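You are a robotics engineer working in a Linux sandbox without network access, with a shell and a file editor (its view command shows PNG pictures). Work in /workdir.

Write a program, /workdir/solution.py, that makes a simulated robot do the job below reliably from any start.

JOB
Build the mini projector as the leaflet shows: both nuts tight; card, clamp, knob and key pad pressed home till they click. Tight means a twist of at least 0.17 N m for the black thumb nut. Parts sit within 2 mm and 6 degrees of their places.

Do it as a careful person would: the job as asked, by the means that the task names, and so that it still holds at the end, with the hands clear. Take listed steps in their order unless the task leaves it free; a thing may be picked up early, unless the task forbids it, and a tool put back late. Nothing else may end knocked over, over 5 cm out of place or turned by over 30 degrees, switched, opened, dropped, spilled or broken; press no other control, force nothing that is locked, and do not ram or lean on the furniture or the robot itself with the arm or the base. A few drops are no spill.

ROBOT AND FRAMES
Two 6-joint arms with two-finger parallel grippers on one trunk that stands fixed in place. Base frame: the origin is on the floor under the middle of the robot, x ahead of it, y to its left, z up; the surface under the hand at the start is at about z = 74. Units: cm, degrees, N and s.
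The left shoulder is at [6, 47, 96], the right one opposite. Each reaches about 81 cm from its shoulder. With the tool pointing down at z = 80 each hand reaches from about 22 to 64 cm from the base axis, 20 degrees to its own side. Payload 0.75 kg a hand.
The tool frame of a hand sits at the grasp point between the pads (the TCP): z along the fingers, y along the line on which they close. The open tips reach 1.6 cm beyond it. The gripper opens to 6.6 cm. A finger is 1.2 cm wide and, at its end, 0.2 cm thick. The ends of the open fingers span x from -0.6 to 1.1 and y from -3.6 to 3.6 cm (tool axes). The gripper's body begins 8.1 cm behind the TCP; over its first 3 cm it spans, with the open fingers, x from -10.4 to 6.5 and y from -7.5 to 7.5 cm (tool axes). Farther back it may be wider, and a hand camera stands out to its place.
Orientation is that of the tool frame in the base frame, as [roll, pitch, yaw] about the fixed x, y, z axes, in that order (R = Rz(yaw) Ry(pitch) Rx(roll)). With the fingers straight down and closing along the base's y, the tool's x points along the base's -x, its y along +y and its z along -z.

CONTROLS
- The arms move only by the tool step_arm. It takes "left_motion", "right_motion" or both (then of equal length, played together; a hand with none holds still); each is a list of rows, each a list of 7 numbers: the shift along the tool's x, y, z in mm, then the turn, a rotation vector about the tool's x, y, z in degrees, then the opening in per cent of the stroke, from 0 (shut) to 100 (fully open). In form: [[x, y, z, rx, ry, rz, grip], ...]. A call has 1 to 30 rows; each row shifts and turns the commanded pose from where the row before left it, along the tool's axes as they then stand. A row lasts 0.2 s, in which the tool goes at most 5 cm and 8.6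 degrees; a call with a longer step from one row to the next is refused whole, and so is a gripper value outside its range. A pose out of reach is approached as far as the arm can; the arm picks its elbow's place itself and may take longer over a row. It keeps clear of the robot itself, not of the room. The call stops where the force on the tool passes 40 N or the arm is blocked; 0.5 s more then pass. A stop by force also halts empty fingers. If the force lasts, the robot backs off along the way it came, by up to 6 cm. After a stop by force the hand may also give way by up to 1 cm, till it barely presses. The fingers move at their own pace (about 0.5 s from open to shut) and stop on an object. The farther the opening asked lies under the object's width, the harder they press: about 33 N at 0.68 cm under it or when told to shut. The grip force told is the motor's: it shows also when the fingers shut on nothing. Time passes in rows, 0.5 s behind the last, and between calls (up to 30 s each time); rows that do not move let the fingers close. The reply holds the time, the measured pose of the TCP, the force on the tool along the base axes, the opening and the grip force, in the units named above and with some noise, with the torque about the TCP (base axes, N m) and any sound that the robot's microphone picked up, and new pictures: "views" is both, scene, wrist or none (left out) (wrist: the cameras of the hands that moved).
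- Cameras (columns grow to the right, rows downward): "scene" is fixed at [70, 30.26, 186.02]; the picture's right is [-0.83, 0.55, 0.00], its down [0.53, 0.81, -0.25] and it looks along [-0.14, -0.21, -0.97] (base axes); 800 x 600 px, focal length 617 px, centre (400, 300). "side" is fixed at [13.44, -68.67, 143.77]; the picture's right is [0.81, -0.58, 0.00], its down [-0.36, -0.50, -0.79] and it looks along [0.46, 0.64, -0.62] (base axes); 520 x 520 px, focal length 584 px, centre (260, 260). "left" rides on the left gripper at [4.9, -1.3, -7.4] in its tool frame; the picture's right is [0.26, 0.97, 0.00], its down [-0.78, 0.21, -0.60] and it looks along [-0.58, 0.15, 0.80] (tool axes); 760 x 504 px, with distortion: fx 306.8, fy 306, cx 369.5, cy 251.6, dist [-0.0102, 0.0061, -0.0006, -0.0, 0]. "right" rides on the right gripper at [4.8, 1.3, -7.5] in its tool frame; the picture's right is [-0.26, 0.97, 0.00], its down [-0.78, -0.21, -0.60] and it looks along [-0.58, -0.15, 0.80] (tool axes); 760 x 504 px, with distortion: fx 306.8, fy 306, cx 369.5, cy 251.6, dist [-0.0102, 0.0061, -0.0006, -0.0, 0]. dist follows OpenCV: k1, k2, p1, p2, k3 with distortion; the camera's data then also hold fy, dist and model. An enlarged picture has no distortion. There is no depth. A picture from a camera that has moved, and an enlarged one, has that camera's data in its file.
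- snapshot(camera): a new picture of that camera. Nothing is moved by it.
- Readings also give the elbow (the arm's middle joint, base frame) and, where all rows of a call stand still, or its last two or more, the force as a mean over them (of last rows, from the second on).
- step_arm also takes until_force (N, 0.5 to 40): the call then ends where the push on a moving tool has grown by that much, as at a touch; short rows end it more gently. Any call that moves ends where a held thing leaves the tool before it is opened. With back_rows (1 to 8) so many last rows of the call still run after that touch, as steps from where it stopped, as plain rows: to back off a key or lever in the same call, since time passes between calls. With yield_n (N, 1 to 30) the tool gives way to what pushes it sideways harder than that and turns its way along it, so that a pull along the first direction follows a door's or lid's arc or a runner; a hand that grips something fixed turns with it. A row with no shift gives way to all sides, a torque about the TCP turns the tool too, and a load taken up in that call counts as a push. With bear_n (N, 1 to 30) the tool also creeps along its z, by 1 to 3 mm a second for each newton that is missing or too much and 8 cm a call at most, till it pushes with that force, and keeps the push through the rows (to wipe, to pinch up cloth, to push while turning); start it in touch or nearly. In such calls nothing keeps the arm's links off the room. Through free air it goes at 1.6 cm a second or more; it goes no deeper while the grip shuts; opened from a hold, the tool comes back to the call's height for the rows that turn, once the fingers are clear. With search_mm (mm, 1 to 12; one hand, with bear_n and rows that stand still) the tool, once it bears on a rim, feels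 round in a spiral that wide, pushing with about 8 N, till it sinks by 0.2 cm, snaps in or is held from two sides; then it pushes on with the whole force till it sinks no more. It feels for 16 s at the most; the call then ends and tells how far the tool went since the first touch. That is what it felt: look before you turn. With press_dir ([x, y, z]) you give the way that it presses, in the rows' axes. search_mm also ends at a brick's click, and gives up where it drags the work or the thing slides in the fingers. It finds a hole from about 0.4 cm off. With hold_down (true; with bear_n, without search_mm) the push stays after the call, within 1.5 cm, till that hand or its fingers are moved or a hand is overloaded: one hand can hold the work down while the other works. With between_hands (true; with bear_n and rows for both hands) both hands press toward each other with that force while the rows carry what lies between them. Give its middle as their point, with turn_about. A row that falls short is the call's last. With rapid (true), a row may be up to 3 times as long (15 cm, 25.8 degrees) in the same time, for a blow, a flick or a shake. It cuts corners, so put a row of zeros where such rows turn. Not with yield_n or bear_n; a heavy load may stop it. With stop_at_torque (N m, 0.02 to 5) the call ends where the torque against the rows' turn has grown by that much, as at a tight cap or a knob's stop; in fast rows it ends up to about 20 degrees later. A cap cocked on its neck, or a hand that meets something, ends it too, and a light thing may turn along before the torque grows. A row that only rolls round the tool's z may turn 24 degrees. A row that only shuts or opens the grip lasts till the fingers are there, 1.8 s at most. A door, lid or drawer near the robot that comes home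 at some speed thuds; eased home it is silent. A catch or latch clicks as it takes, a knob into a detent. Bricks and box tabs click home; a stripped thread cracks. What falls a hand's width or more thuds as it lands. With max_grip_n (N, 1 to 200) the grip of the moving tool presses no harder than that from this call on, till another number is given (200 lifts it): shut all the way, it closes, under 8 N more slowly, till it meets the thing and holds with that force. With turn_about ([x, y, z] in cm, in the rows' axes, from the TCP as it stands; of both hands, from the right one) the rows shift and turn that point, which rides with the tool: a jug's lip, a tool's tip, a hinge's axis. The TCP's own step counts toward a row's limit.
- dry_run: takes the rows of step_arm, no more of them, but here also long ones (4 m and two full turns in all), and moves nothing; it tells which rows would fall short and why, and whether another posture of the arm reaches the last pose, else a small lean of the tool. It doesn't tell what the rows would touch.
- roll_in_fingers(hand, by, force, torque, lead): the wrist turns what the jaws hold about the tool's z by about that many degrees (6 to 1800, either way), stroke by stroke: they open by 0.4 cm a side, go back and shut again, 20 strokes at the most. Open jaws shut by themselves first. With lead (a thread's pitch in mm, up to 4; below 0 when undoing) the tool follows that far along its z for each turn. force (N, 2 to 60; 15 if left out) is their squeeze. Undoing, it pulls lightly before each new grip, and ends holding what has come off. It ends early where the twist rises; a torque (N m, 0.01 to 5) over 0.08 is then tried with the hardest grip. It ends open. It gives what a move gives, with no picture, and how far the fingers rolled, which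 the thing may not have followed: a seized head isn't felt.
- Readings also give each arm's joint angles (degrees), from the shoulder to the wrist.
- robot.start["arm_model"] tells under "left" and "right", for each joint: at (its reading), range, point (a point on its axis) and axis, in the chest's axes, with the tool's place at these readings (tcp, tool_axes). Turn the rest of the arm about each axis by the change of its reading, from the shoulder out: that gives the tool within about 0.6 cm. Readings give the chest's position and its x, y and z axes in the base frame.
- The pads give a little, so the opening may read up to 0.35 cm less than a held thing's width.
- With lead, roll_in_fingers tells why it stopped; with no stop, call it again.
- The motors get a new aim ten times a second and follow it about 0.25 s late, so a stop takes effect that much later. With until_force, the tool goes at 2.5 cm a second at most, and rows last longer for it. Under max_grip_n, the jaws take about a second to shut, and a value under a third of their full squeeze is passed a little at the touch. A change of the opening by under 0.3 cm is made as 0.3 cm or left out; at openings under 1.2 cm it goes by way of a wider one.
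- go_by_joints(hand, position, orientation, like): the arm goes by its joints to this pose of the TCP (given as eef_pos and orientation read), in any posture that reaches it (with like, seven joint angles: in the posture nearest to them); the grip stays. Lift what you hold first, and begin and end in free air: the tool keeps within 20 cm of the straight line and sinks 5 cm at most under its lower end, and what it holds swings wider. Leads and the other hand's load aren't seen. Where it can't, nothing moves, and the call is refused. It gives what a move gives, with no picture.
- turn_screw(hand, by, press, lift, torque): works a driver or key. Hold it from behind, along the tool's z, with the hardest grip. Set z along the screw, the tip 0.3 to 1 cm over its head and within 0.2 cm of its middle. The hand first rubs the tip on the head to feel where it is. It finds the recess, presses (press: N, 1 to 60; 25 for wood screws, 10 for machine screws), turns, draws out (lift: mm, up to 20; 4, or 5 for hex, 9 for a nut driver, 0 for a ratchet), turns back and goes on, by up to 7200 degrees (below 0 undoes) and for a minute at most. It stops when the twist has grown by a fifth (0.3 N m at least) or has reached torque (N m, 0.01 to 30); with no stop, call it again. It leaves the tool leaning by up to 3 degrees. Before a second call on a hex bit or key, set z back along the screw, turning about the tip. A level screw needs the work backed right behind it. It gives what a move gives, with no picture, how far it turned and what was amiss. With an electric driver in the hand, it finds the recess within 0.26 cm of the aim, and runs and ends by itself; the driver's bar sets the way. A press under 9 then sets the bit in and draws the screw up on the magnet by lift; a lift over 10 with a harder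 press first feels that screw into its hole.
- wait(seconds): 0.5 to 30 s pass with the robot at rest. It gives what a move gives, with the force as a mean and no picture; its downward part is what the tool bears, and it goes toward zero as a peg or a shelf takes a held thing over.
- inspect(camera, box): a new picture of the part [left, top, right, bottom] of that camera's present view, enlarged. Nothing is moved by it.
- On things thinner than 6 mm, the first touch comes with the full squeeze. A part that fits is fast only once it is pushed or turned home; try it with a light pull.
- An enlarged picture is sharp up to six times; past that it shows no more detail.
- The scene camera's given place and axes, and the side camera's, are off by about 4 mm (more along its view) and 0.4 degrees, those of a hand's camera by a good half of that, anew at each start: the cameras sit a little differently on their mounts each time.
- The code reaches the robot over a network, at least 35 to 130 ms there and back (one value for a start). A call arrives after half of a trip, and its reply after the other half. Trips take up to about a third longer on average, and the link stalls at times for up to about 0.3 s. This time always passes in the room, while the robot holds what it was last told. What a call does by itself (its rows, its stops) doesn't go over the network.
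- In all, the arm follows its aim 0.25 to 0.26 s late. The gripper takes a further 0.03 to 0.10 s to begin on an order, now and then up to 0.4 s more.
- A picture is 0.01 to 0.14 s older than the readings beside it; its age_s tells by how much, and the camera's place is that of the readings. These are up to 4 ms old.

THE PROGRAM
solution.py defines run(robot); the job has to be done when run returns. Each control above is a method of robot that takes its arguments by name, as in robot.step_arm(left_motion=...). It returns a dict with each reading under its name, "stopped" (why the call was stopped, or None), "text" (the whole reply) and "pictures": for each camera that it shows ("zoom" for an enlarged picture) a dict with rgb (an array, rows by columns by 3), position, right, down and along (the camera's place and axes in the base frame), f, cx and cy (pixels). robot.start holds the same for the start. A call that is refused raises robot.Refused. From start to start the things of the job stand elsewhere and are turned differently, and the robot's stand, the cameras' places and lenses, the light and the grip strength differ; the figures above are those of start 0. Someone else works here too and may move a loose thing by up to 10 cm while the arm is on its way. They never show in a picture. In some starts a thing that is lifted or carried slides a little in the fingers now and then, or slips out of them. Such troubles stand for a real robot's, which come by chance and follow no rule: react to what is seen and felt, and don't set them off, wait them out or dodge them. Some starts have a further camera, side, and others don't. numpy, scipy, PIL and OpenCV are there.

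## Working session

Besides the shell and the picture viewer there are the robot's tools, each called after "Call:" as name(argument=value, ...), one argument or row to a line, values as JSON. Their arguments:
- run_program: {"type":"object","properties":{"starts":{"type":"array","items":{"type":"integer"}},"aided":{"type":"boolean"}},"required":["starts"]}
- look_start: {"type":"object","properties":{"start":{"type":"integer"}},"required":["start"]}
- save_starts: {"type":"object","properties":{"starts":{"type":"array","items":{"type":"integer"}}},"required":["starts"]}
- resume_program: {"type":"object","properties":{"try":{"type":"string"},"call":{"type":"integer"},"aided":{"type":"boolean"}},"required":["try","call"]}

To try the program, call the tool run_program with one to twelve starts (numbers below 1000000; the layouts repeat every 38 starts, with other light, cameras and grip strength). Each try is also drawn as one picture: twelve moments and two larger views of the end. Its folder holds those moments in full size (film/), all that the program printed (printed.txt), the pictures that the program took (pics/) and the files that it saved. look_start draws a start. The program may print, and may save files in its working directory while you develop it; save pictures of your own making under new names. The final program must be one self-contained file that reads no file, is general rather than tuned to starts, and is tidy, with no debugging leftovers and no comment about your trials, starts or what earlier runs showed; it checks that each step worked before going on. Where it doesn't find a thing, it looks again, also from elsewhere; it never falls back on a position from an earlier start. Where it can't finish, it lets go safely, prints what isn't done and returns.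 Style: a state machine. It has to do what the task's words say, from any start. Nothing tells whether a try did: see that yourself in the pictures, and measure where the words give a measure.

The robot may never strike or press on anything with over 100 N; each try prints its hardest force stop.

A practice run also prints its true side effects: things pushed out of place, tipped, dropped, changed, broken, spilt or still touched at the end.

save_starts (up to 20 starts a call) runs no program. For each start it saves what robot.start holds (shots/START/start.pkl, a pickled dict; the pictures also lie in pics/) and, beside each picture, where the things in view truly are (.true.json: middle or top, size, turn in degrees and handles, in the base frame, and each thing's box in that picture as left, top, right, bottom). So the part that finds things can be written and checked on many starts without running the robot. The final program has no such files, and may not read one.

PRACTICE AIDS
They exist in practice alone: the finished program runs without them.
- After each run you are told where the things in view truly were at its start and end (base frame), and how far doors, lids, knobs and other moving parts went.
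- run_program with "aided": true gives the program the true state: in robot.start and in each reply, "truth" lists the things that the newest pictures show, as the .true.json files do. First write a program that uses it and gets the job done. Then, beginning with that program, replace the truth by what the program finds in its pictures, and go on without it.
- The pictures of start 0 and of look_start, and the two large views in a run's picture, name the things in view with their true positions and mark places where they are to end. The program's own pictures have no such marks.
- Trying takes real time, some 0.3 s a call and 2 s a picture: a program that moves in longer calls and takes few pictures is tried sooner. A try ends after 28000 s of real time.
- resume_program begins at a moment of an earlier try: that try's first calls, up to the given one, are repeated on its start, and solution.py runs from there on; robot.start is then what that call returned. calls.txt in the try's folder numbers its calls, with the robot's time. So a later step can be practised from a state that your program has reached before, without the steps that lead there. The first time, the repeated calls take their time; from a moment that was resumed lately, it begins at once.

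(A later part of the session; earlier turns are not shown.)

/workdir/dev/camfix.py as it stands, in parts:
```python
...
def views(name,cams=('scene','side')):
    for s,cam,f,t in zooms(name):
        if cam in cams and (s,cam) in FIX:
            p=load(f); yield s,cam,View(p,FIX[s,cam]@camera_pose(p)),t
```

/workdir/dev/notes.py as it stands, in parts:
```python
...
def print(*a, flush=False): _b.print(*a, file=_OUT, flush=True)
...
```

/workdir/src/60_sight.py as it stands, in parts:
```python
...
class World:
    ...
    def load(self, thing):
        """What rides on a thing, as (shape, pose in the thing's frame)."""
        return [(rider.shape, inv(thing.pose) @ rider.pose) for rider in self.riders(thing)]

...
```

```bash
cd /workdir/dev; grep -n "SEATED\|sit in\|thud\|left the tool" ../runs/068_start355/log.txt | cut -c1-200; cat notes.py | head -120
```

```text
151:   SEATED board [-1.0 -1.0 0.1]
175:   TEXT c176 stopped in row 3 (left hand): the held thing left the tool; the commanded pose is now the measured one
182:   SEATED speaker [0.0 -1.0 -0.0]
219:   SEATED card [0.3 -0.9 4.0] OFF
250:   SEATED funnel [-0.6 -1.0 0.0]
280:   SEATED lamp [-0.6 0.4 -0.0]
312:   SEATED orange plate [0.4 0.2 0.0]
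347:verify: the white plate does not sit in its place
379:   SEATED white plate [0.4 0.4 0.0]
416:   SEATED white plate [0.4 -0.3 0.0]
455:verify: the blue plate does not sit in its place
494:   SEATED blue plate [-0.0 -0.0 0.0]
526:   SEATED fan [-0.0 0.0 0.0]
557:   SEATED mirror [0.0 -0.0 0.0]
640:   SEATED lens [1.0 0.9 0.2]
688:   SEATED clamp [1.0 -0.0 1.0]
721:   SEATED cover [-0.0 -1.0 -0.5]
772:   SEATED nut [162.7 128.7 -61.0] OFF
860:   SEATED nut [-0.6 -1.0 -1.0]


import pickle, io, os, time as _t, traceback
_N = [0]; _J = [None]; _SERVO = []; _T0 = _t.process_time(); _LOG = []; _VIEWS = []; _CALLS = [0]; _TRUTH = [[]]
_TN = dict(chassis='chassis', lamp='lamp', funnel='funnel', fan='fan', board='board', speaker='speaker', lens='projector lens', cover='cover', card='card', clamp='clamp', nut='nut', mirror='mirror', knob='knob', keypad='key', projector='#')
_TN.update({'white plate': 'grooved', 'orange plate': 'orange', 'blue plate': 'blue'})
import builtins as _b
_OUT = open('log.txt', 'w')
def print(*a, flush=False): _b.print(*a, file=_OUT, flush=True)
def _f(v, n=2): return '[' + ' '.join('%.*f' % (n, x) for x in np.ravel(v)) + ']'
Arm.force = property(lambda s: np.array(s.reply.get(s.hand + '_mean force', s.reply[s.hand + '_contact_force'])))
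def _opt(name, default=None): return globals().get('DEV_' + name, default)
class _Proxy:
    def __init__(s, robot, start=None): s._r = robot; s.start = start or robot.start; s.Refused = robot.Refused
    def __getattr__(s, name):
        f = getattr(s._r, name)
        def call(**k):
            r = f(**k); _CALLS[0] += 1
            if 'truth' in r and r.get('pictures'): _TRUTH[0] = r['truth']; _moved(r['truth'])
            if name not in ('inspect', 'snapshot'):
                _LOG.append((_CALLS[0], name, k, {a: b for a, b in r.items() if a not in ('pictures', 'truth')}))
                extra = [l for l in r['text'].split('\n') if not l.startswith(('left_', 'right_', 'clock', 'chest', 'left joints', 'right joints', 'stops so far'))]
                if extra and name != 'go_by_joints': print('   TEXT c%d' % _CALLS[0], ' | '.join(extra)[:500])
            return r
        return call
def _true(t):
    c = [np.array(x['centre']) for x in _TRUTH[0] if _TN.get(t.name, '#') in x['name']]
    return min(c, key=lambda p: np.linalg.norm(p - t.centre)) if c else None
def _ref(s):
    for n, k in KINDS.items():
        if k.shape is s: return n
    for n in ('PALM', 'PLATFORM', 'UPPER_LINK', 'FORE_LINK'):
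        if globals()[n] is s: return n
    return ('jaws', round(2 * np.abs(s.solids[0].points[:, 1]).min(), 2))
def _shot(tag, view, shape, pose):
    _N[0] += 1
    im = (255 * (view.rgb / 255.) ** 0.7).astype(np.uint8); w = _J[0].world
    others = [(s, T) for s, T in w.occluders(view) if s is not shape or gap(T, pose)[0] > 1.5]
    for u in Outline(view, shape, pose, others, 900).uv: cv2.circle(im, (int(round(u[0])), int(round(u[1]))), 1, (255, 0, 0) if 'card' not in tag else (0, 255, 255), -1)
    cv2.putText(im, '%d %s' % (_N[0], tag), (5, 22), 0, 0.8, (255, 255, 0), 2)
    cv2.imwrite('o%03d.jpg' % _N[0], im[..., ::-1]); return _N[0]
class _P(pickle.Pickler):
    def persistent_id(s, o):
        if isinstance(o, _Proxy): return ('robot',)
        if isinstance(o, type) and globals().get(o.__name__) is o: return ('g', o.__name__)
        if isinstance(o, Kind): return ('k', [n for n, k in KINDS.items() if k is o][0])
        if isinstance(o, Shape) and _ref(o) in KINDS: return ('s', _ref(o))
        if isinstance(o, Step): return ('t', [i for i, x in enumerate(LEAFLET_STEPS) if x is o][0])
def _load(path, proxy):
    class U(pickle.Unpickler):
        def persistent_load(s, p): return {'robot': lambda: proxy, 'g': lambda: globals()[p[1]], 'k': lambda: KINDS[p[1]], 's': lambda: KINDS[p[1]].shape, 't': lambda: LEAFLET_STEPS[p[1]]}[p[0]]()
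    return U(open(path, 'rb')).load()
def _flush():
    pickle.dump(_LOG, open('log.pkl', 'wb')); pickle.dump(_VIEWS, open('views.pkl', 'wb'))
def _keep(n, t, v, F):
    if _opt('VIEWS'):
        w = _J[0].world; same = [x for x in _VIEWS if x['id'] == id(v) and x['call'] == _CALLS[0]]
        _VIEWS.append(dict(n=n, id=id(v), call=_CALLS[0], jpg=same[0]['jpg'] if same else cv2.imencode('.jpg', v.rgb, [1, 94, cv2.IMWRITE_JPEG_SAMPLING_FACTOR, 0x111111])[1], f=v.f, centre=v.centre, camera=v.pose, name=t.name, pose=t.pose,
                       parent=type(t.parent).__name__, doubt=w.doubt(v.camera, t, t.shape) if hasattr(v.camera, 'sway') else None, fit=F.pose, merit=F.merit, truth=_TRUTH[0], others=[(_ref(s), T) for s, T in w.occluders(v, t)], riders=[(x.name, inv(t.pose) @ x.pose) for x in w.riders(t)]))
_LAST = {}
def _moved(truth):
    job = _J[0]
    for x in truth:
        c = np.array(x['centre']); old = _LAST.setdefault(x['name'], [])
        if old and min(np.linalg.norm(c - o) for o in old) > 0.45 and not (job and job.holding and _TN.get(job.thing.name, '#') in x['name']):
            print('   TRUTH c%d %s %s -> %s tilt %s yaw %s' % (_CALLS[0], x['name'], _f(min(old, key=lambda o: np.linalg.norm(c - o)), 1), _f(c, 1), x.get('tilt'), x.get('yaw')))
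    for name in {x['name'] for x in truth}:
        if not (job and job.holding and _TN.get(job.thing.name, '#') in name): _LAST[name] = [np.array(x['centre']) for x in truth if x['name'] == name] + (_LAST[name][:3] if 'groov' in name else [])
def note(kind, *a):
    if kind != 'servo' and _SERVO: print('   servo', ' '.join(_SERVO)); _SERVO.clear()
    if kind == 'state':
        job = _J[0] = a[0]
        print('%s t=%.0f cpu=%.0f c%d' % (a[1].upper(), max(x.reply['clock'] for x in job.arms.values()), _t.process_time() - _T0, _CALLS[0]), flush=True)
        if a[1] == 'choose' and _opt('SAVE'):
            st = job.robot.start; st = dict(st, pictures={k: dict(v, rgb=np.broadcast_to(np.uint8(0), v['rgb'].shape)) for k, v in st['pictures'].items()})
            for v in st['pictures'].values(): v['shape'] = v.pop('rgb').shape
            for x in job.arms.values(): x.reply = {k: v for k, v in x.reply.items() if k != 'pictures'}
            _P(open('s%d.pkl' % _CALLS[0], 'wb')).dump((job, st, _CALLS[0]))
        if a[1] == 'choose': _flush()
        if job.troubles > _opt('TROUBLES', 99) or _CALLS[0] > _opt('CALLS', 1600) or (job.steps and job.steps[0].name == _opt('UNTIL')): raise SystemExit
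    elif kind == 'measure':
        t, v, F = a; d = offset(t.shape, t.pose, F.pose); w = _J[0].world; tr = _true(t)
        n = _shot('%s %.2f' % (t.name, F.merit), v, t.shape, F.pose)
        print('   see #%d %s %.2f d=%s %s' % (n, t.name, F.merit, _f(d[:3] * 10, 1), _f(d[3:] / DEG, 1)), '' if tr is None else 'err ' + _f(10 * (apply(F.pose, t.shape.centre) - tr), 0))
        _keep(n, t, v, F)
    elif kind == 'rivals':
        t, v, R = a; tr = [x for x in _TRUTH[0] if _TN.get(t.name, '#') in x['name']]; tr = min(tr, key=lambda x: np.linalg.norm(np.array(x['centre']) - t.centre), default={})
        n = _shot('%s rivals' % t.name, v, t.shape, R[0][1].pose if R else t.pose); _keep(n, t, v, R[0][1] if R else Fit(t.pose))
        if _VIEWS: _VIEWS[-1]['rivals'] = [(m, f.pose) for m, f in R]
        print('   RIVALS #%d %s' % (n, t.name), ' '.join('r%d:%.2f' % (t.kind.rest_near(f.pose)[0], m) for m, f in R[:4]), _f(apply(R[0][1].pose, t.shape.centre), 1) if R else '', '| tilt %.0f true' % (math.acos(np.clip(R[0][1].pose[2, 2], -1, 1)) / DEG if R else -1), tr.get('tilt'), tr.get('centre'))
    elif kind == 'fingers': print('   fingers %.2f' % a[2].merit, _f(to_twist(inv(a[0].pose) @ a[2].pose)[:3]))
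    elif kind == 'enter': print('   enter %s %.2f' % (a[0], a[3]), _f(a[2].pose[:2, 3], 1), round(heading(a[2].pose)))
    elif kind == 'bench': print('   bench %.1f -> %.1f' % a)
    elif kind == 'servo': _SERVO.append(_f(a[1] * 10, 1))
    elif kind == 'plan':
        print('   plan', a[0].thing.name, ' + '.join('%s w%.1f%s lean%.0f->(%.0f,%.0f)%.0f' % (l.hand, l.grip.width, '~' if l.grip.span > l.grip.width else '', math.acos(min(1, -(a[0].thing.pose @ l.grip.pose)[2, 2])) / DEG, *l.goal[:2, 3], math.acos(min(1, -(l.goal @ l.grip.pose)[2, 2])) / DEG) for l in a[1]))
    elif kind == 'grip': print('   grip %.2f of %.2f f=%s' % (a[0].arm.opening, a[0].leg.grip.width, a[0].arm.reply[a[0].arm.hand + '_gripper_force']))
    elif kind == 'descend': print('   DOWN h %.2f of %.2f xy%s F%s %s' % (a[1], a[2], _f(a[3][:2] * 10, 1), _f(a[0].arm.force, 0), 'RIM' if a[1] > a[2] - 0.25 else ''))
    elif kind == 'rock': print('   ROCK%d h %.2f -> %.2f xy%s F%s %s' % (a[1], a[2], a[0].height(), _f(a[0].arm.miss(a[0].goal(), a[0].thing.local[:3, 3])[:2] * 10, 1), _f(a[0].arm.force, 0), 'CLICK' if 'snap' in a[0].arm.heard else ''))
    elif kind == 'audit':
        print('   audit %s %d of %d' % (a[0].name, a[1], a[2]))
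    elif kind == 'stroke': x = a[0].arm; print('   stroke %.2f twist %.2f z %.2f q6 %.0f open %.2f f %s F%s' % (a[1], x.twist, x.pose[2, 3], x.joints.read[5], x.opening, x.reply[x.hand + '_gripper_force'], _f(x.force, 0)), _f(apply(inv(x.pose) @ a[0].host.pose, a[0].step.seat[:3, 3])), (a[2] or '')[30:70])
    elif kind == 'press': print('   press %d h %.2f F%s %s' % (a[1], a[2], _f(a[0].arm.force, 0), 'CLICK' if 'snap' in a[0].arm.heard else ''))
    elif kind == 'verify':
        c, v, snug, loose, bare = a; t = c.thing; best = copy.copy(c.rivals[0] if c.rivals else snug); H = t.host.pose; best.pose = H @ best.pose
        e = offset(t.shape, H @ c.seat, best.pose); n = _shot('%s %.2f' % (t.name, best.merit), v, t.shape, best.pose); _keep(n, t, v, best)
        print('   VERIFY #%d %s snug %.2f loose %.2f lead %+.3f %s %s' % (n, t.name, snug.merit, loose.merit, c.lead, _f(e[:3] * 10, 1), _f(e[3:] / DEG, 1)), 'bare %.2f' % bare)
    elif kind == 'seated':
        t = a[0].thing; c = [x for x in _TRUTH[0] if 'chassis' in x['name']]; tr = _true(t)
        if c and tr is not None:
            C = shift(*c[0]['centre'][:2], TABLE) @ turn(2, c[0]['yaw']); e = apply(inv(C), tr) - apply(inv(a[0].chassis.pose), t.centre)
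            print('   SEATED %s %s%s' % (t.name, _f(e * 10, 1), ' OFF' if np.abs(e).max() > 0.2 else ''))
    elif kind != 'guess': print('   ' + kind, *[_f(x) if isinstance(x, np.ndarray) else '%.2f' % x if isinstance(x, float) else x for x in a])
def run(robot):
    proxy = _Proxy(robot)
    try:
        if _opt('RESUME'):
            choices = _opt('RESUME') if isinstance(_opt('RESUME'), list) else [_opt('RESUME')]
            loaded = [(_load('/workdir/runs/' + c.split(':')[0], proxy), c.split(':')[1:]) for c in choices]
            (job, proxy.start, _CALLS[0]), hooks = min(loaded, key=lambda e: abs(max(x.reply['clock'] for x in e[0][0].arms.values()) - robot.start['clock']) + sum(np.abs(np.subtract(x.reply[h + '_eef_pos'], robot.start[h + '_eef_pos'])).sum() for h, x in e[0][0].arms.items() if h + '_eef_pos' in robot.start))
```

```bash
cd /workdir/dev; sed -n 438,645p ../runs/068_start319/log.txt | cut -c1-170
```

```text
CHOOSE t=739 cpu=98 c381
   plan mirror left w5.6 lean0->(42,2)0
APPROACH t=739 cpu=98 c381
   see #150 rack 0.59 d=[-0.2 0.0 -0.2] [-0.1 0.0 0.2] 
   see #151 mirror 0.51 d=[-0.2 0.2 -0.2] [0.6 0.2 0.0] err [2 -6 -0]
GRASP t=745 cpu=98 c384
   servo [0.0 0.0 1.0]
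   see #152 rack 0.65 d=[-0.7 0.2 -0.1] [-0.3 0.1 0.1] 
   see #153 mirror 0.55 d=[-0.4 0.1 0.0] [-0.0 0.1 -0.0] err [2 -6 -0]
   servo [-0.2 0.8 0.3] [-0.7 -0.5 -0.3]
   grip 5.47 of 5.60 f=32.7
LIFT t=752 cpu=99 c389
CARRY t=754 cpu=99 c390
   see #154 mirror 0.61 d=[-0.0 0.1 -3.0] [0.0 -0.6 -0.1] err [-3 -4 -0]
   see #155 chassis 0.68 d=[-0.0 -0.5 0.3] [-0.0 0.1 0.1] err [-3 -3 1]
INSERT t=760 cpu=99 c392
   servo [-0.5 -0.7 -2.0]
   see #156 mirror 0.59 d=[0.1 0.1 -0.1] [-0.0 -0.0 0.1] err [-3 -4 -0]
   see #157 chassis 0.71 d=[0.3 0.1 -0.4] [0.1 -0.1 0.0] err [-3 -3 -0]
   servo [0.1 0.0 -0.4] [0.1 -0.7 0.9] [0.2 0.5 -2.9]
   DOWN h 1.39 of 1.60 xy[-0.1 0.8] F[-2 2 5] RIM
   ROCK0 h 1.39 -> 0.62 xy[0.4 -0.6] F[2 -1 0] 
   ROCK0 h 0.62 -> -0.00 xy[0.6 -0.4] F[0 0 2] 
   see #158 mirror 0.52 d=[0.1 -0.1 0.2] [-0.4 -0.3 -0.1] err [-3 -4 0]
RELEASE t=774 cpu=100 c400
VERIFY t=779 cpu=100 c403
   TRUTH c404 green framed mirror [51.1 31.6 76.8] -> [41.9 2.6 77.2] tilt 4 yaw 44.0
   see #159 chassis 0.66 d=[-0.4 0.6 -1.5] [0.3 0.1 0.2] err [-3 -2 -1]
   VERIFY #160 mirror snug 0.54 loose 0.57 lead +0.043 [0.0 1.0 2.7] [-0.9 -6.0 -0.0] bare 0.07
   see #161 chassis 0.63 d=[-0.3 -0.6 -0.2] [0.1 0.1 -0.1] err [-4 -3 -0]
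   VERIFY #162 mirror snug 0.52 loose 0.63 lead +0.075 [0.2 0.7 3.1] [-2.3 -6.8 -0.6] bare 0.07
   see #163 chassis 0.56 d=[0.5 -0.4 0.2] [0.2 -0.1 -0.0] err [-3 -3 0]
   VERIFY #164 mirror snug 0.56 loose 0.63 lead +0.064 [-0.6 0.9 3.1] [-2.4 -2.1 -0.1] bare 0.05
   see #165 chassis 0.51 d=[0.1 -0.1 -0.0] [-0.1 -0.0 -0.0] err [-3 -3 0]
   VERIFY #166 mirror snug 0.46 loose 0.49 lead +0.070 [-1.1 1.3 4.0] [-1.8 -2.4 -0.1] bare 0.02
   SEATED mirror [-0.4 1.0 2.0] OFF
CHOOSE t=796 cpu=110 c410
   plan lens right w3.0 lean13->(41,-5)12
APPROACH t=810 cpu=110 c412
   see #167 lens 0.50 d=[1.5 -2.3 -0.6] [-0.7 0.3 -0.3] err [-5 -4 -1]
   turns lens [0.51 0.02 0.11 0.02]
GRASP t=820 cpu=111 c416
   servo [-0.7 0.0 -0.9]
   see #168 lens 0.46 d=[-0.0 0.4 0.6] [0.3 0.0 0.1] err [-6 -3 0]
   servo [-0.1 0.1 0.4] [0.1 0.4 0.1]
   grip 2.83 of 3.00 f=32.6
LIFT t=828 cpu=111 c421
CARRY t=831 cpu=111 c422
   see #169 lens 0.55 d=[-0.2 0.6 0.7] [0.4 0.6 0.1] err [-5 -3 0]
   see #170 chassis 0.51 d=[-0.6 0.3 0.1] [-0.2 -0.1 -0.3] err [-4 -3 0]
INSERT t=842 cpu=112 c425
   servo [-0.1 0.1 0.5]
   see #171 lens 0.52 d=[-0.2 -0.4 -0.4] [-0.5 0.6 0.0] err [-4 -3 -0]
   see #172 chassis 0.59 d=[0.5 0.4 0.6] [-0.1 -0.1 -0.1] err [-3 -3 1]
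   servo [-0.6 0.9 0.0] [0.8 0.4 0.9] [0.4 0.6 -0.7]
   DOWN h 0.37 of 0.80 xy[0.5 0.6] F[0 -0 1] 
   servo [1.1 0.5 0.2]
   see #173 lens 0.52 d=[-0.1 -0.4 -0.5] [-0.3 0.4 -0.0] err [-5 -4 -2]
RELEASE t=849 cpu=112 c432
VERIFY t=854 cpu=112 c435
   TRUTH c436 projector lens [51.1 -11.2 75.8] -> [41.7 -5.0 77.7] tilt 50 yaw 13.0
   see #174 chassis 0.54 d=[-0.2 -0.6 -0.4] [-0.2 -0.2 -0.1] err [-3 -3 -0]
   VERIFY #175 lens snug 0.07 loose 0.50 lead +0.458 [-1.8 -3.5 2.8] [19.6 11.6 -2.6] bare 0.12
   see #176 chassis 0.52 d=[0.5 0.7 0.3] [0.2 -0.0 -0.1] err [-3 -3 0]
   VERIFY #177 lens snug 0.04 loose 0.52 lead +0.472 [-1.8 -3.3 2.5] [17.7 12.7 -2.4] bare 0.08
verify: the lens does not sit in its place
RECOVER t=864 cpu=116 c439
CHOOSE t=869 cpu=116 c441
   plan lens right w3.5 lean18->(42,-5)0
APPROACH t=869 cpu=117 c441
   see #178 chassis 0.63 d=[-0.1 -0.5 -0.9] [-0.2 -0.2 -0.0] err [-3 -3 -1]
   see #179 lens 0.35 d=[0.5 0.6 0.1] [0.7 -1.2 -0.6] err [-3 -2 -1]
GRASP t=871 cpu=117 c444
   servo [2.1 -2.1 -0.9]
   see #180 chassis 0.53 d=[-0.1 -0.0 0.2] [-0.1 -0.2 0.0] err [-3 -3 0]
   see #181 lens 0.38 d=[-0.0 -0.2 0.6] [0.0 0.1 0.1] err [-3 -2 -0]
   servo [0.7 -0.7 0.3] [1.8 1.6 0.7]
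   grip 3.50 of 3.52 f=29.9
LIFT t=880 cpu=117 c449
CARRY t=882 cpu=117 c450
   see #182 lens 0.43 d=[1.6 -0.5 1.4] [-1.5 -1.9 -3.7] err [-4 -3 0]
   see #183 chassis 0.55 d=[0.2 0.4 -0.1] [0.2 -0.0 -0.0] err [-3 -2 0]
INSERT t=884 cpu=118 c452
   servo [-2.4 1.5 -1.3]
   see #184 lens 0.42 d=[0.1 0.0 0.1] [0.2 -0.0 -0.1] err [-4 -3 0]
   see #185 chassis 0.48 d=[0.1 0.4 -0.6] [0.1 0.1 0.1] err [-3 -2 -0]
   servo [1.2 0.5 1.6] [0.2 0.5 1.0] [0.4 -0.4 -0.6]
   DOWN h 0.37 of 0.80 xy[0.5 -0.4] F[-0 1 0] 
   servo [-0.1 -0.7 -1.4]
   see #186 lens 0.38 d=[0.1 0.2 0.0] [0.4 -0.0 -0.1] err [-4 -2 0]
RELEASE t=891 cpu=119 c459
VERIFY t=896 cpu=119 c462
   TRUTH c463 projector lens [41.7 -5.0 77.7] -> [41.9 -4.5 77.4] tilt 61 yaw -2.0
   see #187 chassis 0.54 d=[-0.4 0.5 -0.1] [-0.1 -0.3 -0.1] err [-3 -2 0]
   VERIFY #188 lens snug 0.44 loose 0.44 lead +0.000 [0.2 0.7 0.3] [0.2 -0.0 -0.7] bare 0.15
   see #189 chassis 0.52 d=[0.2 0.1 0.3] [0.2 -0.0 -0.0] err [-3 -2 0]
   VERIFY #190 lens snug 0.44 loose 0.45 lead +0.000 [0.2 0.8 -0.0] [0.0 -0.0 -0.9] bare 0.11
   SEATED lens [0.8 0.9 0.2]
CHOOSE t=898 cpu=120 c465
   plan clamp right w4.8 lean38->(32,-16)52 + right w4.8 lean102->(42,-2)12
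APPROACH t=898 cpu=121 c465
   see #191 clamp 0.60 d=[-0.4 -0.5 -0.4] [-0.0 -0.3 0.1] err [-6 -1 -0]
   turns clamp [0.61 0.44 0.39 0.45]
GRASP t=904 cpu=121 c468
   servo [-0.4 -0.8 -1.6]
   see #192 clamp 0.53 d=[0.1 -0.3 0.2] [0.3 -0.8 -0.0] err [-5 -1 0]
   servo [-0.8 -3.3 -1.0] [-0.6 -2.3 -1.2]
   grip 4.72 of 4.80 f=27.3
LIFT t=912 cpu=121 c473
CARRY t=914 cpu=121 c474
   see #193 clamp 0.42 d=[-0.2 0.3 -0.8] [1.0 0.8 -3.4] err [-6 -0 0]
SET_DOWN t=921 cpu=122 c477
   servo [1.1 2.7 1.0] [-1.3 1.7 0.9] [-2.1 0.9 -2.7]
RELEASE t=926 cpu=122 c480
CHOOSE t=929 cpu=122 c482
   plan clamp right w4.8 lean12->(42,-2)12
APPROACH t=929 cpu=122 c482
   TRUTH c484 yellow lens clamp [32.0 -17.8 74.6] -> [32.7 -16.0 76.4] tilt 0 yaw -117.0
   see #194 clamp 0.62 d=[-0.6 -1.0 -0.7] [-0.2 -0.3 2.0] err [-6 -2 -1]
   turns clamp [0.62 0.01]
GRASP t=931 cpu=122 c485
   servo [1.0 0.2 0.7]
   see #195 clamp 0.60 d=[0.2 -0.4 -0.7] [-0.2 -0.6 -0.3] err [-5 -2 -1]
   servo [0.1 -0.4 -0.2] [0.5 -0.2 0.1]
   grip 4.70 of 4.80 f=32.7
LIFT t=938 cpu=122 c490
CARRY t=941 cpu=122 c491
   see #196 clamp 0.46 d=[0.1 0.8 -0.5] [0.0 -0.3 -0.4] err [-4 -2 -1]
   see #197 chassis 0.57 d=[-0.1 -0.3 -0.1] [-0.2 -0.1 -0.0] err [-3 -3 0]
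INSERT t=944 cpu=123 c493
   servo [-1.0 -1.0 -1.6]
   see #198 clamp 0.52 d=[-0.2 -0.3 0.5] [0.0 0.2 0.1] err [-4 -3 -0]
   see #199 chassis 0.56 d=[0.3 0.1 -0.2] [-0.2 -0.1 -0.0] err [-3 -2 0]
   servo [0.5 -0.5 -0.6] [0.3 0.1 -0.8] [0.6 -0.1 -2.7]
   DOWN h 0.67 of 0.90 xy[0.6 -0.5] F[-1 -3 5] RIM
   ROCK0 h 0.67 -> 0.07 xy[0.5 0.3] F[3 3 4] 
   see #200 clamp 0.50 d=[-0.0 -0.0 0.2] [0.2 -0.0 -0.2] err [-4 -3 -0]
PRESS t=954 cpu=123 c500
   press 10 h 0.08 F[3 3 4] 
   press 15 h 0.03 F[4 5 16] 
   TEXT c502 heard: snap
   press 20 h -0.07 F[8 9 19] CLICK
   press 0 h -0.07 F[8 9 19] CLICK
RELEASE t=957 cpu=123 c502
VERIFY t=960 cpu=123 c505
   SEATED clamp [0.4 0.0 1.0]
CHOOSE t=960 cpu=123 c505
   plan cover right w1.3 lean12->(36,-0)12
APPROACH t=960 cpu=124 c505
   TRUTH c507 yellow lens clamp [32.7 -16.0 76.4] -> [41.9 -2.0 77.2] tilt 0 yaw 179.0
   see #201 cover 0.68 d=[0.3 0.3 1.6] [-0.2 -0.3 0.1] err [-7 -3 3]
   turns cover [0.68 0.43]
GRASP t=964 cpu=124 c508
   servo [-0.1 -0.3 0.9]
   see #202 cover 0.67 d=[-0.2 -0.4 0.4] [0.0 -0.4 0.1] err [-7 -4 2]
   servo [0.3 -1.8 0.4] [0.5 0.6 2.0]
   grip 1.34 of 1.28 f=30.6
LIFT t=971 cpu=124 c513
   see #203 cover 0.67 d=[-0.2 0.0 -0.2] [0.2 -0.4 -0.3] err [-8 -3 1]
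CARRY t=974 cpu=124 c515
   TEXT c516 heard: thud | stopped in row 3 (right hand): the held thing left the tool; the commanded pose is now the measured one
carry: the right arm stopped in row 3 (right hand): the held thing left the tool; the commanded pose is now the measured one
RECOVER t=976 cpu=125 c516
CHOOSE t=979 cpu=125 c518
SURVEY t=979 cpu=125 c518
   enter cover 0.56 [50.1 -32.0] -174
CHOOSE t=986 cpu=126 c523
EXAMINE t=986 cpu=127 c523
   see #204 keypad 0.64 d=[-1.0 -0.1 1.1] [0.0 -0.3 0.1] 
   RIVALS #205 cover r0:0.58 r0:0.41 r0:0.35 r0:0.27 [50.1 -32.2 77.6] | tilt 0 true 0 [50.9, -31.9, 77.4]
   see #206 cradle 0.00 d=[0.0 -0.0 0.0] [0.0 0.0 0.0] 
   see #207 knob 0.64 d=[0.0 1.5 1.0] [0.1 -0.2 -1.2] 
   RIVALS #208 cover r0:0.62 r0:0.47 r0:0.36 r0:0.35 [50.2 -32.3 77.6] | tilt 1 true 0 [50.9, -31.9, 77.4]
CHOOSE t=1002 cpu=139 c527
   plan cover right w1.3 lean0->(36,-0)0
APPROACH t=1002 cpu=139 c527
   see #209 cover 0.68 d=[-0.5 0.8 1.7] [-0.3 -0.3 0.1] err [-8 -3 2]
   turns cover [0.68 0.51]
GRASP t=1014 cpu=140 c530
   servo [-1.1 0.7 -1.4]
   see #210 cover 0.65 d=[0.5 -0.1 0.2] [0.0 0.0 -0.2] err [-7 -3 2]
   servo [-0.7 0.2 -0.3] [-0.2 -0.4 -0.1]
   grip 1.34 of 1.28 f=33.0
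LIFT t=1020 cpu=140 c535
   see #211 cover 0.61 d=[0.2 0.2 -0.3] [0.5 -0.0 0.4] err [-8 -3 1]
CARRY t=1023 cpu=140 c537
   see #212 cover 0.57 d=[0.2 0.0 0.1] [-0.0 0.1 -0.0] err [-6 -1 -1]
   see #213 chassis 0.45 d=[-0.1 -1.5 0.4] [-0.1 0.0 -0.4] err [-3 -4 0]
INSERT t=1036 cpu=142 c542
   servo [0.8 -0.7 -0.0]
   see #214 cover 0.60 d=[0.2 -0.0 0.0] [-0.1 0.2 0.1] err [-4 -2 -2]
   servo [-0.7 0.6 0.8] [-0.3 0.4 0.4] [-0.3 0.4 -0.5] [0.4 -0.0 0.0] [0.2 -0.5 0.3]
   DOWN h 0.66 of 1.20 xy[-0.0 -0.3] F[1 1 -1] 
   servo [0.0 -0.6 -1.9]
   see #215 cover 0.55 d=[-0.2 -0.0 -0.0] [-0.1 0.1 -0.1] err [-3 -3 -2]
RELEASE t=1046 cpu=142 c551
VERIFY t=1051 cpu=142 c554
   TRUTH c555 white projector cover [50.9 -31.9 77.4] -> [36.1 0.1 79.0] tilt 0 yaw -1.0
   see #216 chassis 0.00 d=[0.0 0.0 0.0] [0.0 0.0 0.0] err [-3 -3 0]
   VERIFY #217 cover snug 0.60 loose 0.61 lead +0.000 [-0.1 -0.5 -0.7] [-0.7 0.1 0.3] bare 0.03
   see #218 chassis 0.00 d=[0.0 0.0 0.0] [0.0 0.0 0.0] err [-3 -3 0]
   VERIFY #219 cover snug 0.60 loose 0.59 lead +0.000 [-0.5 -0.5 -0.6] [-0.4 0.1 0.2] bare 0.02
   SEATED cover [0.0 -1.0 -0.5]
CHOOSE t=1055 cpu=143 c557
   plan nut left w2.2 lean0->(44,5)0
APPROACH t=1067 cpu=146 c559
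   see #220 nut 0.48 d=[3.3 -0.9 -0.4] [0.1 -0.2 -0.9] err [1 -4 -0]
   turns nut [0.00]
```

```bash
cd /workdir; sed -n '/^class SeatCheck/,$p' src/60_sight.py; grep -n "leeway" src/*.py; tail -5 runs/068_start319/printed.txt; ls runs/068_start319 | grep -v "^o\|^s[0-9]"
```

```text
class SeatCheck:
    """Weighs over several views whether a part is in its seat or at some rival pose near it, both in its host's frame."""

    def __init__(self, world, thing, seat):
        self.world, self.thing, self.seat = world, thing, seat
        self.looks, self.merits, self.empty, self.rivals = [], [], [], []

    def fitted(self, look, local, free):
        (view, others, host, doubt), thing = look, self.thing
        lever = adjoint(shift(*apply(host, thing.host.shape.centre) - apply(host @ local, thing.shape.centre)))
        found = fit(view, thing.shape, host @ local, lever @ doubt @ lever.T + free, others, self.world.load(thing))
        found.pose = inv(host) @ found.pose
        return found

    def followed(self, rival):
        """A rival improved in each look in turn, with its mean merit in them all."""
        for look in self.looks:
            tried = self.fitted(look, rival.pose, 1.5 * rival.cov + spread(0.05, 0.05, 1, 1))
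            rival = rival if tried.cov is None else tried
        rival.merit = np.mean([self.fitted(look, rival.pose, PLAY).merit for look in self.looks])
        return rival

    def apart(self, rival, distance):
        """Whether a fit is this far from the seat, without being deeper than the part can go."""
        sunk = apply(rival.pose - self.seat, self.thing.shape.centre)[2] < -0.12
        return rival.cov is not None and not sunk and not self.thing.kind.alike(rival.pose, self.seat, distance)

    def add(self, view):
        thing, host, seat = self.thing, self.thing.host, self.thing.host.pose @ self.seat
        others = self.world.occluders(view, thing)
        look = (view.frozen(), others, host.pose, 1.5 * self.world.doubt(view.camera, host, host.shape))
        foot = adjoint(shift(*-apply(seat, thing.shape.centre)) @ seat)
        snug = self.fitted(look, self.seat, PLAY + foot @ spread(0, 0, 0 if thing.kind.large else 1.5, 0) @ foot.T)
        bare = host.name != "projector" and see_through(view, thing.shape, host.pose @ snug.pose, (host.shape, host.pose), others)
        self.looks.append(look)
        self.merits.append(snug.merit)
        self.empty.append(bare > 0.45)
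        loose = [self.fitted(look, self.seat, spread(0.3, 0.5, tilt, 8)) for tilt in (8, 16)]
        rivals = [self.followed(rival) for rival in self.rivals + loose if self.apart(rival, 0.12)]
        self.rivals = sorted((rival for rival in rivals if self.apart(rival, 0.17)), key=lambda rival: -rival.merit)[:3]
        note("verify", self, view, snug, loose[0], bare)

    @property
    def lead(self):
        """By how much the best rival beats the seat."""
        return self.rivals[0].merit - np.mean(self.merits) if self.rivals else 0.0

    def passes(self, margin):
        return self.lead < margin and np.where(self.empty, 0, self.merits).mean() > 0.23
src/30_parts.py:207:    def __init__(self, solids, twins=(np.eye(4),), pinches=(), usual=1, sites=(), spacing=0.12, tip=24, leeway=0.07):
src/30_parts.py:209:        self.large, self.rests, self.leeway = self.shape.radius > 8, [], leeway
src/30_parts.py:288:                 [(0, (0, 2.35, 1.45), 3.0, 0), (0, (0, -2.45, 1.45), 3.52, 0.2), (0, (0, -0.72, 1.45), 3.0, 0.3)], leeway=0.007),
src/80_job.py:658:        thing, check, leeway = self.thing, SeatCheck(self.world, self.thing, self.seat()), self.thing.kind.leeway
src/80_job.py:666:                if len(check.looks) > 1 and (check.passes(leeway * len(check.looks) / 4) or check.lead > 0.2):
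src/80_job.py:668:        if check.passes(leeway + 0.02 * min(self.misfits, 3)):
calls.txt
film
film.png
log.pkl
log.txt
pics
printed.txt
solution.py
views.pkl
```

```bash
cd /workdir/dev; cat > /tmp/tm.py <<'E'
import pickle,sys
class U(pickle.Unpickler):
    def find_class(s,m,n):
        try: return super().find_class(m,n)
        except Exception: return type(n,(),{})
V=U(open('/workdir/runs/%s/views.pkl'%sys.argv[1],'rb')).load()
last=None
for v in V:
    t=[(x['centre'],x.get('tilt'),x.get('yaw')) for x in v['truth'] if sys.argv[2] in x['name']]
    if t and t!=last: print(v['call'],v['n'],v['name'],t); last=t
E
python /tmp/tm.py 068_start319 mirror; cat leads.py; cat sheet.py; sed -n 200,330p ../src/30_parts.py
```

```text
22 1 cover [([51.2, 31.6, 76.8], 0, -94.0)]
311 115 white plate [([51.1, 31.6, 76.8], 0, -94.0)]
392 154 mirror [([41.8, 2.5, 85.0], 0, 44.0)]
394 156 mirror [([42.2, 2.7, 80.0], 1, 44.0)]
400 158 mirror [([41.9, 2.6, 77.0], 0, 44.0)]
404 159 chassis [([41.9, 2.6, 77.2], 4, 44.0)]
432 173 lens [([41.9, 2.6, 77.0], 0, 44.0)]
436 174 chassis [([41.9, 2.5, 77.0], 0, 44.0)]
603 231 projector [([41.9, 2.7, 77.0], 0, 45.0)]
611 232 projector [([41.8, 2.8, 77.0], 0, 45.0)]
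620 233 projector [([41.7, 3.1, 77.0], 0, 47.0)]
629 234 projector [([41.7, 3.1, 77.0], 0, 46.0)]
645 236 projector [([41.6, 3.3, 77.0], 0, 47.0)]
653 237 projector [([41.5, 3.4, 77.0], 0, 48.0)]
689 247 projector [([41.4, 3.3, 77.0], 0, 48.0)]
695 248 projector [([41.2, 3.2, 77.0], 0, 47.0)]
701 249 projector [([41.0, 3.1, 77.0], 0, 47.0)]
709 250 projector [([41.0, 3.0, 77.0], 0, 47.0)]
716 251 projector [([41.0, 3.0, 77.0], 0, 48.0)]
727 252 projector [([41.0, 3.0, 77.0], 0, 49.0)]
# last lead of each seat check, with the true offset
import glob,re,sys,collections,numpy as np
R=collections.defaultdict(list)
for f in sorted(glob.glob('/workdir/runs/0[5-9]*_start*/log.txt')):
    if int(f.split('/')[-2][:3])<53: continue
    seq=[]
    for l in open(f):
        m=re.match(r'   VERIFY #\d+ (.+) snug ([\d.]+) loose ([\d.]+) lead ([+\d.-]+) \[(.*?)\] \[(.*?)\]',l)
        if m: seq.append((m.group(1),float(m.group(4)),m.group(5),float(m.group(2))))
        m=re.match(r'   SEATED (.+) \[(.*)\]',l)
        if seq and (m or l.startswith('verify:') or l.startswith('CHOOSE')):
            R[seq[0][0]].append(([s[1] for s in seq],f.split('/')[-2],m.group(2) if m else 'REJ' if l.startswith('verify') else '?',seq[-1][2])); seq=[]
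for n,rows in R.items():
    last=np.array([r[0][-1] for r in rows]); print(n,len(rows),np.percentile(last,[50,75,90]).round(3))
    for r in sorted(rows,key=lambda r:-r[0][-1]):
        if r[0][-1]>float(sys.argv[1]): print('     ',*r)
import sys,cv2,numpy as np
ims=[cv2.resize(cv2.imread('/workdir/runs/%s/o%03d.jpg'%(a.split(':')[0],int(n))),(456,302)) for a in sys.argv[1:] for n in a.split(':')[1].split(',')]
while len(ims)%3: ims.append(ims[0]*0)
cv2.imwrite('/tmp/s.png',np.vstack([np.hstack(ims[i:i+3]) for i in range(0,len(ims),3)]))

class Kind:
    """A sort of thing. Twins are the turns that leave it the same, pinches are (closing axis, middle, width, cost),
    usual counts the sides it is met lying on, and sites are the (kind, pose) places of a holder.
    Its rests are the sides on which it can be tipped by so many degrees. Leeway is the merit by which,
    through glare and reflections, a wrong pose may beat its seat in a picture."""

    def __init__(self, solids, twins=(np.eye(4),), pinches=(), usual=1, sites=(), spacing=0.12, tip=24, leeway=0.07):
        self.shape, self.twins, self.pinches, self.usual, self.sites = Shape(solids, spacing), twins, pinches, usual, sites
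        self.large, self.rests, self.leeway = self.shape.radius > 8, [], leeway
        self.marks = np.mean([apply(twin, self.shape.vertices) for twin in twins[:1 if len(twins) < 3 else None]], 0)
        self.guises = self.same_looks() if twins is HALF_TURN else [np.eye(4)]
        volumes = [ConvexHull(solid.points).volume for solid in solids]
        self.balanced = self.shape.vertices - np.average([solid.points.mean(0) for solid in solids], 0, volumes)
        for side in [np.eye(4)] + (self.firm_sides(tip) if pinches and not self.large else []):
            if not any((side @ twin)[2, :3] @ rest[2, :3] > 0.96 for twin in twins for rest in self.rests):
                self.rests.append(self.laid(side))

    def same_looks(self):
        """The quarter turns about its middle after which the thing looks as before."""
        shape = self.shape
        colours = np.repeat([solid.colour for solid in shape.solids], np.diff(shape.vertex_start), axis=0)
        tree = KDTree(np.c_[shape.vertices, colours])
        turns = [shift(*shape.centre) @ from_twist(np.r_[0, 0, 0, spin]) @ shift(*-shape.centre) for spin in Rotation.create_group("O").as_rotvec()]
        return [T for T in turns if tree.query(np.c_[apply(T, shape.vertices), colours])[0].max() < 0.05]

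    def poise(self, side):
        """How high the thing's weight is over the table when it is turned so."""
        return -(self.balanced @ side[2, :3]).min()

    def laid(self, side):
        """The pose in which the thing, turned so, touches the table at the origin."""
        return shift(*-apply(side, self.shape.centre)[:2], TABLE - apply(side, self.shape.vertices)[:, 2].min()) @ side

    @functools.lru_cache(maxsize=None)
    def firm_sides(self, tip):
        """The turns that lay the thing on a side from which it does not topple when tipped by so many degrees, the flattest first."""
        sides = [tipping(normal, -UP) for normal in hull_faces(self.balanced)[0][:, :3]]
        return sorted((side for side in sides if all(self.poise(turn(axis, angle) @ side) > (1 - tip / 2400) * self.poise(side)
                                                     for axis in (0, 1) for angle in (tip, -tip))), key=self.poise)

    def rest_near(self, pose):
        """The number of the rest that is nearest to a pose, and that rest with the thing turned as in the pose."""
        return min(((k, rest @ twin) for k, rest in enumerate(self.rests) for twin in self.twins),
                   key=lambda pair: np.linalg.norm(pair[1][2, :3] - pose[2, :3]).round(4))

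    def levelled(self, pose):
        """A pose tipped about the thing's middle onto the nearest side on which it can stand, however precariously."""
        up, centre = self.rest_near(pose)[1][2, :3], apply(pose, self.shape.centre)
        if up @ pose[2, :3] < 0.92:
            up = max((side[2, :3] for side in self.firm_sides(2)), key=lambda up: up @ pose[2, :3])
        return shift(*centre) @ tipping(pose[:3, :3] @ up, UP) @ shift(*-centre) @ pose

    def alike(self, A, B, within):
        """Whether the thing fills the same room at two poses, to within this much (cm)."""
        return any(np.linalg.norm(apply(A @ twin, self.marks) - apply(B, self.marks), axis=1).mean() < within for twin in self.twins)


def plate_kind(rim, pane, half=2.5):
    return Kind(plate(rim, pane, half), HALF_TURN, [(1, (0, 0, 3.4), 2 * half, 0), (0, (0, 0, 3.7), 0.7, 0.6),
                                                    (1, (0, 0, 2.2), 2 * half, 1.0), (2, (0, 0, 2.2), 4.4, 1.5)], tip=12)


def block_pinches(x, y, z, height):
    return [(0, (0, 0, height), x, 0), (1, (0, 0, height), y, 0), (2, (0, 0, z / 2), z, 1.0)]


KINDS = {
    "leaflet": Kind(leaflet(), spacing=0.4),
    "cover": Kind(cover(), pinches=[(1, (0, 0, 6.2), 1.28, 0)]),
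    "chassis": Kind(chassis(), pinches=[(1, (-0.3, -0.04, 1.55), 0.815, 0), (0, (-0.3, -0.25, 1.75), 5.6, 0.8)]),
    "projector": Kind(projector()),
    "rack": Kind(rack(), sites=[(name, shift(x, 0, 0.6)) for name, x in (
        ("blue plate", -10), ("white plate", -6), ("mirror", -2), ("orange plate", 2), ("white plate", 6))]),
    "stand": Kind(card_stand(), HALF_TURN, sites=[("card", shift(z=0.5))]),
    "cradle": Kind(cradle(), sites=[("lens", shift(z=0.67))]),
    "board": Kind(board(), pinches=[(0, (0, -0.7, 1.0), 2.0, 0), (1, (0, -0.7, 1.3), 1.6, 0.3), (0, (0, -0.7, 0.2), 4.8, 1.5),
                                    (2, (0, -0.7, 1.0), 2.0, 1.5), (0, (-0.4, 1.2, 0.75), 2.77, 1.5)]),
    "speaker": Kind(speaker(), HALF_TURN, block_pinches(2.2, 3.0, 2.2, 1.3)),
    "card": Kind(card(), HALF_TURN, [(0, (0, 0, 1.8), 2.2, 0), (1, (0, 0, 1.8), 0.6, 0.3), (2, (0, 0, 1.3), 2.6, 1.0)]),
    "funnel": Kind(funnel(), pinches=[(1, (1.0, 0, 3.2), 4.96, 0), (0, (0, 0, 2.5), 2.59, 0.8), (2, (1.0, 0, 2.2), 4.4, 1.5)]),
    "lamp": Kind(lamp(), pinches=[(1, (0, 0, 3.3), 4.98, 0), (0, (-0.05, 0, 3.6), 1.9, 0.4), (2, (0, 0, 2.2), 4.4, 1.5)]),
    "orange plate": plate_kind((225, 130, 50), (115, 115, 105)),
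    "white plate": plate_kind((215, 212, 205), (150, 140, 145)),
    "blue plate": plate_kind((55, 85, 175), (65, 45, 55)),
    "mirror": plate_kind((65, 150, 80), (160, 130, 135), 2.8),
    "fan": Kind(fan(), HALF_TURN, [(1, (0, 0, 3.0), 4.0, 0), (0, (0, 0, 3.3), 1.2, 1.0), (2, (0, 0, 2.0), 4.0, 1.0)]),
    "lens": Kind(lens(), [shift(z=1.75) @ turn(1, angle) @ shift(z=-1.75) for angle in range(0, 360, 20)],
                 [(0, (0, 2.35, 1.45), 3.0, 0), (0, (0, -2.45, 1.45), 3.52, 0.2), (0, (0, -0.72, 1.45), 3.0, 0.3)], leeway=0.007),
    "clamp": Kind(clamp(), HALF_TURN, [(0, (0, 0, 3.9), 4.8, 0), (1, (0, 0, 4.35), 1.2, 0.4), (2, (0, 0, 4.5), 0.6, 0.8),
                                       (0, (0, 0, 1.0), 4.8, 2.0)] + [
        (0, (x, 0, z), 0.6, 1.5) for x in (2.1, -2.1) for z in (0.8, 2.8)], usual=2),
    "nut": Kind(nut(), ROUND, [(0, (0, 0, 0.7), 2.2, 0), (0, (0, 0, 0.9), 2.2, 0.8), (2, (0.7, 0, 0.8), 0.8, 1.5)]),
    "keypad": Kind(keypad(), HALF_TURN, block_pinches(3.8, 1.82, 1.45, 0.9)),
    "knob": Kind(knob(), ROUND, [(0, (0, 0, 0.6), 2.72, 0), (2, (0, 0, 0.7), 1.4, 1.5)]),
}
PAIRS = ("white plate", "nut")


Step = collections.namedtuple("Step", "name host seat depth finish")


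def step(name, x, y, z, depth, finish=None, yaw=0, host="chassis"):
    """A part's seat in its host's frame, and how far it slides down its guides."""
    return Step(name, host, shift(x, y, z) @ turn(2, yaw), depth, finish)


LEAFLET_STEPS = (
    step("board", -2.9, -3.5, 1.3, 0.8),
    step("speaker", 1.3, -3.5, FLOOR, 0.7),
    step("card", -0.4, 1.1, 0.19, 0.72, "click", host="board"),
    step("funnel", -4.74, 2.4, FLOOR, 0.7),
    step("lamp", -7.7, 2.4, FLOOR, 1.0),
    step("orange plate", -1.0, 2.4, FLOOR, 1.6),
    step("white plate", -2.4, 2.4, FLOOR, 1.6),
    step("white plate", 1.8, 2.4, FLOOR, 1.6),
    step("blue plate", 0.4, 2.4, FLOOR, 1.6),
    step("fan", -6.6, -3.3, FLOOR, 1.2),
    step("mirror", 5.8, 2.4, FLOOR, 1.6, yaw=45),
    step("lens", *LENS_SEAT, 0.8),
    step("clamp", 5.8, -2.1, FLOOR, 0.9, "click"),
    step("cover", 0, 0, RIM, 1.2),
    step("nut", *POSTS[0], RIM + LID, 1.0, "screw", host="projector"),
    step("nut", *POSTS[1], RIM + LID, 1.0, "screw", host="projector"),
    step("keypad", -3.0, 3.9, RIM + LID, 0.5, "click", host="projector"),
    step("knob", 5.8, -3.4, RIM + LID, 0.9, "click", host="projector"),
)
```

```bash
cd /workdir/dev; python leads.py 0.025 2>&1
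```

```text
board 42 [0. 0. 0.]
speaker 40 [0.    0.    0.028]
      [0.033, 0.03] 054_start227 0.5 0.3 -0.0 -1.0 0.7 1.5
      [0.07, 0.05, 0.029] 054_start229 0.6 -0.0 0.0 -0.8 0.7 1.7
      [0.05, 0.029] 064_start305 0.6 -0.0 0.0 -1.0 0.5 2.0
      [0.062, 0.028] 054_start234 0.2 -0.6 0.0 -1.1 0.3 2.4
      [0.054, 0.028] 068_start362 0.7 -0.1 0.0 -1.2 -0.0 1.7
funnel 40 [0. 0. 0.]
lamp 40 [0. 0. 0.]
      [0.0, 0.032] 064_start331 -1.0 0.0 -0.0 3.0 -0.3 1.0
orange plate 40 [0.    0.007 0.019]
      [0.048, 0.032] 068_start355 0.4 0.2 0.0 -2.4 -0.8 4.4
      [0.086, 0.031] 068_start340 1.0 -0.0 0.0 -0.1 0.1 1.8
      [0.0, 0.028] 054_start233 0.6 -0.2 -0.0 0.6 -0.3 1.5
white plate 82 [0.02  0.03  0.039]
      [0.072, 0.138, 0.105, 0.099] 068_start355 REJ -0.5 -0.1 3.3
      [0.0, 0.056, 0.079, 0.078] 053_start220 REJ -0.7 0.4 2.8
      [0.048, 0.085, 0.072, 0.06] 064_start372 0.0 0.0 -0.0 -0.3 -0.7 1.9
      [0.227, 0.066, 0.062, 0.053] 054_start232 -0.1 0.3 0.0 -0.9 1.4 4.1
      [0.107, 0.08, 0.055, 0.052] 054_start234 0.2 0.6 -0.0 0.3 -0.3 2.3
      [0.183, 0.155, 0.101, 0.048] 064_start310 1.0 0.0 -0.0 -0.1 0.7 9.5
      [0.05, 0.047, 0.047] 068_start320 -0.6 0.2 0.0 -0.2 -0.1 2.9
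      [0.032, 0.043, 0.044] 064_start372 -0.0 0.0 0.0 -0.1 0.4 3.2
      [0.058, 0.038, 0.039] 054_start236 -0.5 -0.2 0.0 -0.2 -0.3 2.2
      [-0.056, 0.045, 0.038] 064_start356 -0.1 0.2 -0.0 -0.0 -0.8 1.8
      [0.127, 0.097, 0.036] 054_start234 0.1 0.2 -0.0 0.2 0.2 2.8
      [0.053, 0.036, 0.035] 068_start320 -0.1 0.2 0.0 -0.2 -0.3 2.5
      [0.089, 0.048, 0.035] 068_start355 0.4 -0.3 0.0 -0.2 -0.8 1.9
      [0.038, 0.034] 053_start224 0.7 -0.9 0.0 -0.8 0.2 2.3
      [0.0, 0.043, 0.034] 054_start230 1.0 -1.0 0.0 -0.3 -0.6 1.7
      [-0.094, 0.036, 0.034] 064_start306 0.0 -1.0 0.0 -0.5 -0.2 2.2
      [0.011, 0.033] 064_start300 0.0 -0.0 0.0 -0.6 -0.2 3.1
      [0.047, 0.033] 068_start340 -0.0 -0.0 0.0 -1.1 -0.4 3.0
      [-0.013, 0.032] 053_start220 -0.0 0.0 0.0 -0.5 0.3 1.8
      [0.0, 0.031] 054_start233 -0.4 0.3 -0.0 0.1 0.3 1.9
      [0.0, 0.03] 053_start224 0.7 0.2 -0.0 -0.1 -0.4 2.2
      [0.0, 0.03] 054_start226 -1.0 0.2 0.0 -0.6 -0.0 2.2
      [0.0, 0.03] 064_start305 -0.3 -0.2 0.0 -1.1 -0.1 2.9
      [0.024, 0.03] 068_start302 0.5 -0.4 0.0 -1.1 -0.3 3.0
      [-0.154, 0.029] 068_start333 0.8 -0.2 -0.0 -0.5 -0.5 2.3
      [0.044, 0.027] 053_start220 -0.0 1.0 0.0 -0.2 -1.2 2.6
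      [0.0, 0.027] 064_start356 -0.6 0.2 0.0 -4.1 -0.6 10.3
      [0.011, 0.027] 068_start399 -0.3 -0.8 0.0 -1.0 0.3 2.7
      [0.028, 0.026] 054_start232 -0.4 -0.6 0.0 -0.7 0.3 1.9
      [0.028, 0.026] 064_start381 0.7 -0.2 0.0 -0.9 -0.3 2.1
      [0.0, 0.026] 068_start319 -0.4 -0.4 0.0 -0.0 0.2 1.8
blue plate 42 [0.016 0.028 0.044]
      [0.075, 0.037, 0.059, 0.082] 068_start355 REJ 0.6 -1.8 1.5
      [-0.09, 0.045, 0.064, 0.081] 054_start230 REJ 0.0 -0.2 3.7
      [0.197, 0.129, 0.053, 0.057] 054_start234 0.2 0.2 0.0 -1.4 -0.9 2.8
      [0.04, 0.045, 0.074, 0.051] 064_start381 0.7 -0.3 -0.0 0.3 -0.6 1.7
      [0.104, 0.039, 0.045] 068_start319 0.6 0.1 -0.0 -0.8 0.9 3.0
      [0.06, 0.063, 0.035] 064_start318 -0.7 -0.0 0.0 0.0 -1.7 1.5
      [0.111, 0.124, 0.075, 0.034] 068_start355 -0.0 -0.0 0.0 -1.0 2.2 2.9
      [0.138, 0.093, 0.032] 054_start226 -0.4 -0.8 -0.0 -0.9 -2.3 1.9
      [0.028, 0.031] 056_start238 0.3 -0.3 0.0 -0.9 0.3 3.0
      [0.048, 0.028] 054_start235 -1.0 0.0 0.0 -0.6 0.8 2.1
      [0.053, 0.028] 068_start320 -0.7 -0.0 0.0 0.3 -0.9 1.2
      [0.101, 0.027] 053_start220 -1.0 0.0 0.0 -0.8 -0.5 2.1
      [0.0, 0.026] 054_start236 0.1 0.7 0.0 0.6 0.5 1.3
fan 40 [0.    0.004 0.014]
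      [0.287, 0.124, 0.041] 064_start306 -1.0 -0.0 0.0 -2.3 1.0 6.5
      [0.075, 0.034] 064_start331 -1.0 1.0 -0.0 -0.7 0.5 3.0
      [0.0, 0.032] 068_start320 -0.1 -1.1 0.0 -2.1 0.5 0.3
mirror 40 [0.    0.    0.016]
      [0.043, 0.075, 0.064, 0.07] 068_start319 -0.4 1.0 2.0 -1.1 1.3 4.0
      [0.026, 0.034] 054_start225 -0.1 -0.0 0.0 -0.1 1.1 1.3
lens 43 [0. 0. 0.]
      [0.458, 0.472] 068_start319 REJ -1.8 -3.3 2.5
      [0.055, 0.091, 0.064, 0.066] 064_start306 -2.0 -1.1 3.2 0.2 1.3 2.5
      [0.088, 0.035] 064_start372 1.0 -1.1 3.2 -0.6 -1.2 1.8
cover 42 [0.    0.01  0.016]
      [0.086, 0.083, 0.079, 0.077] 064_start306 REJ 0.3 -0.7 3.1
      [0.032, 0.032] 054_start230 1.0 -1.0 -0.5 -0.3 -3.0 1.6
      [0.026, 0.026] 064_start372 1.0 -1.0 1.5 -0.1 -1.1 1.3
```

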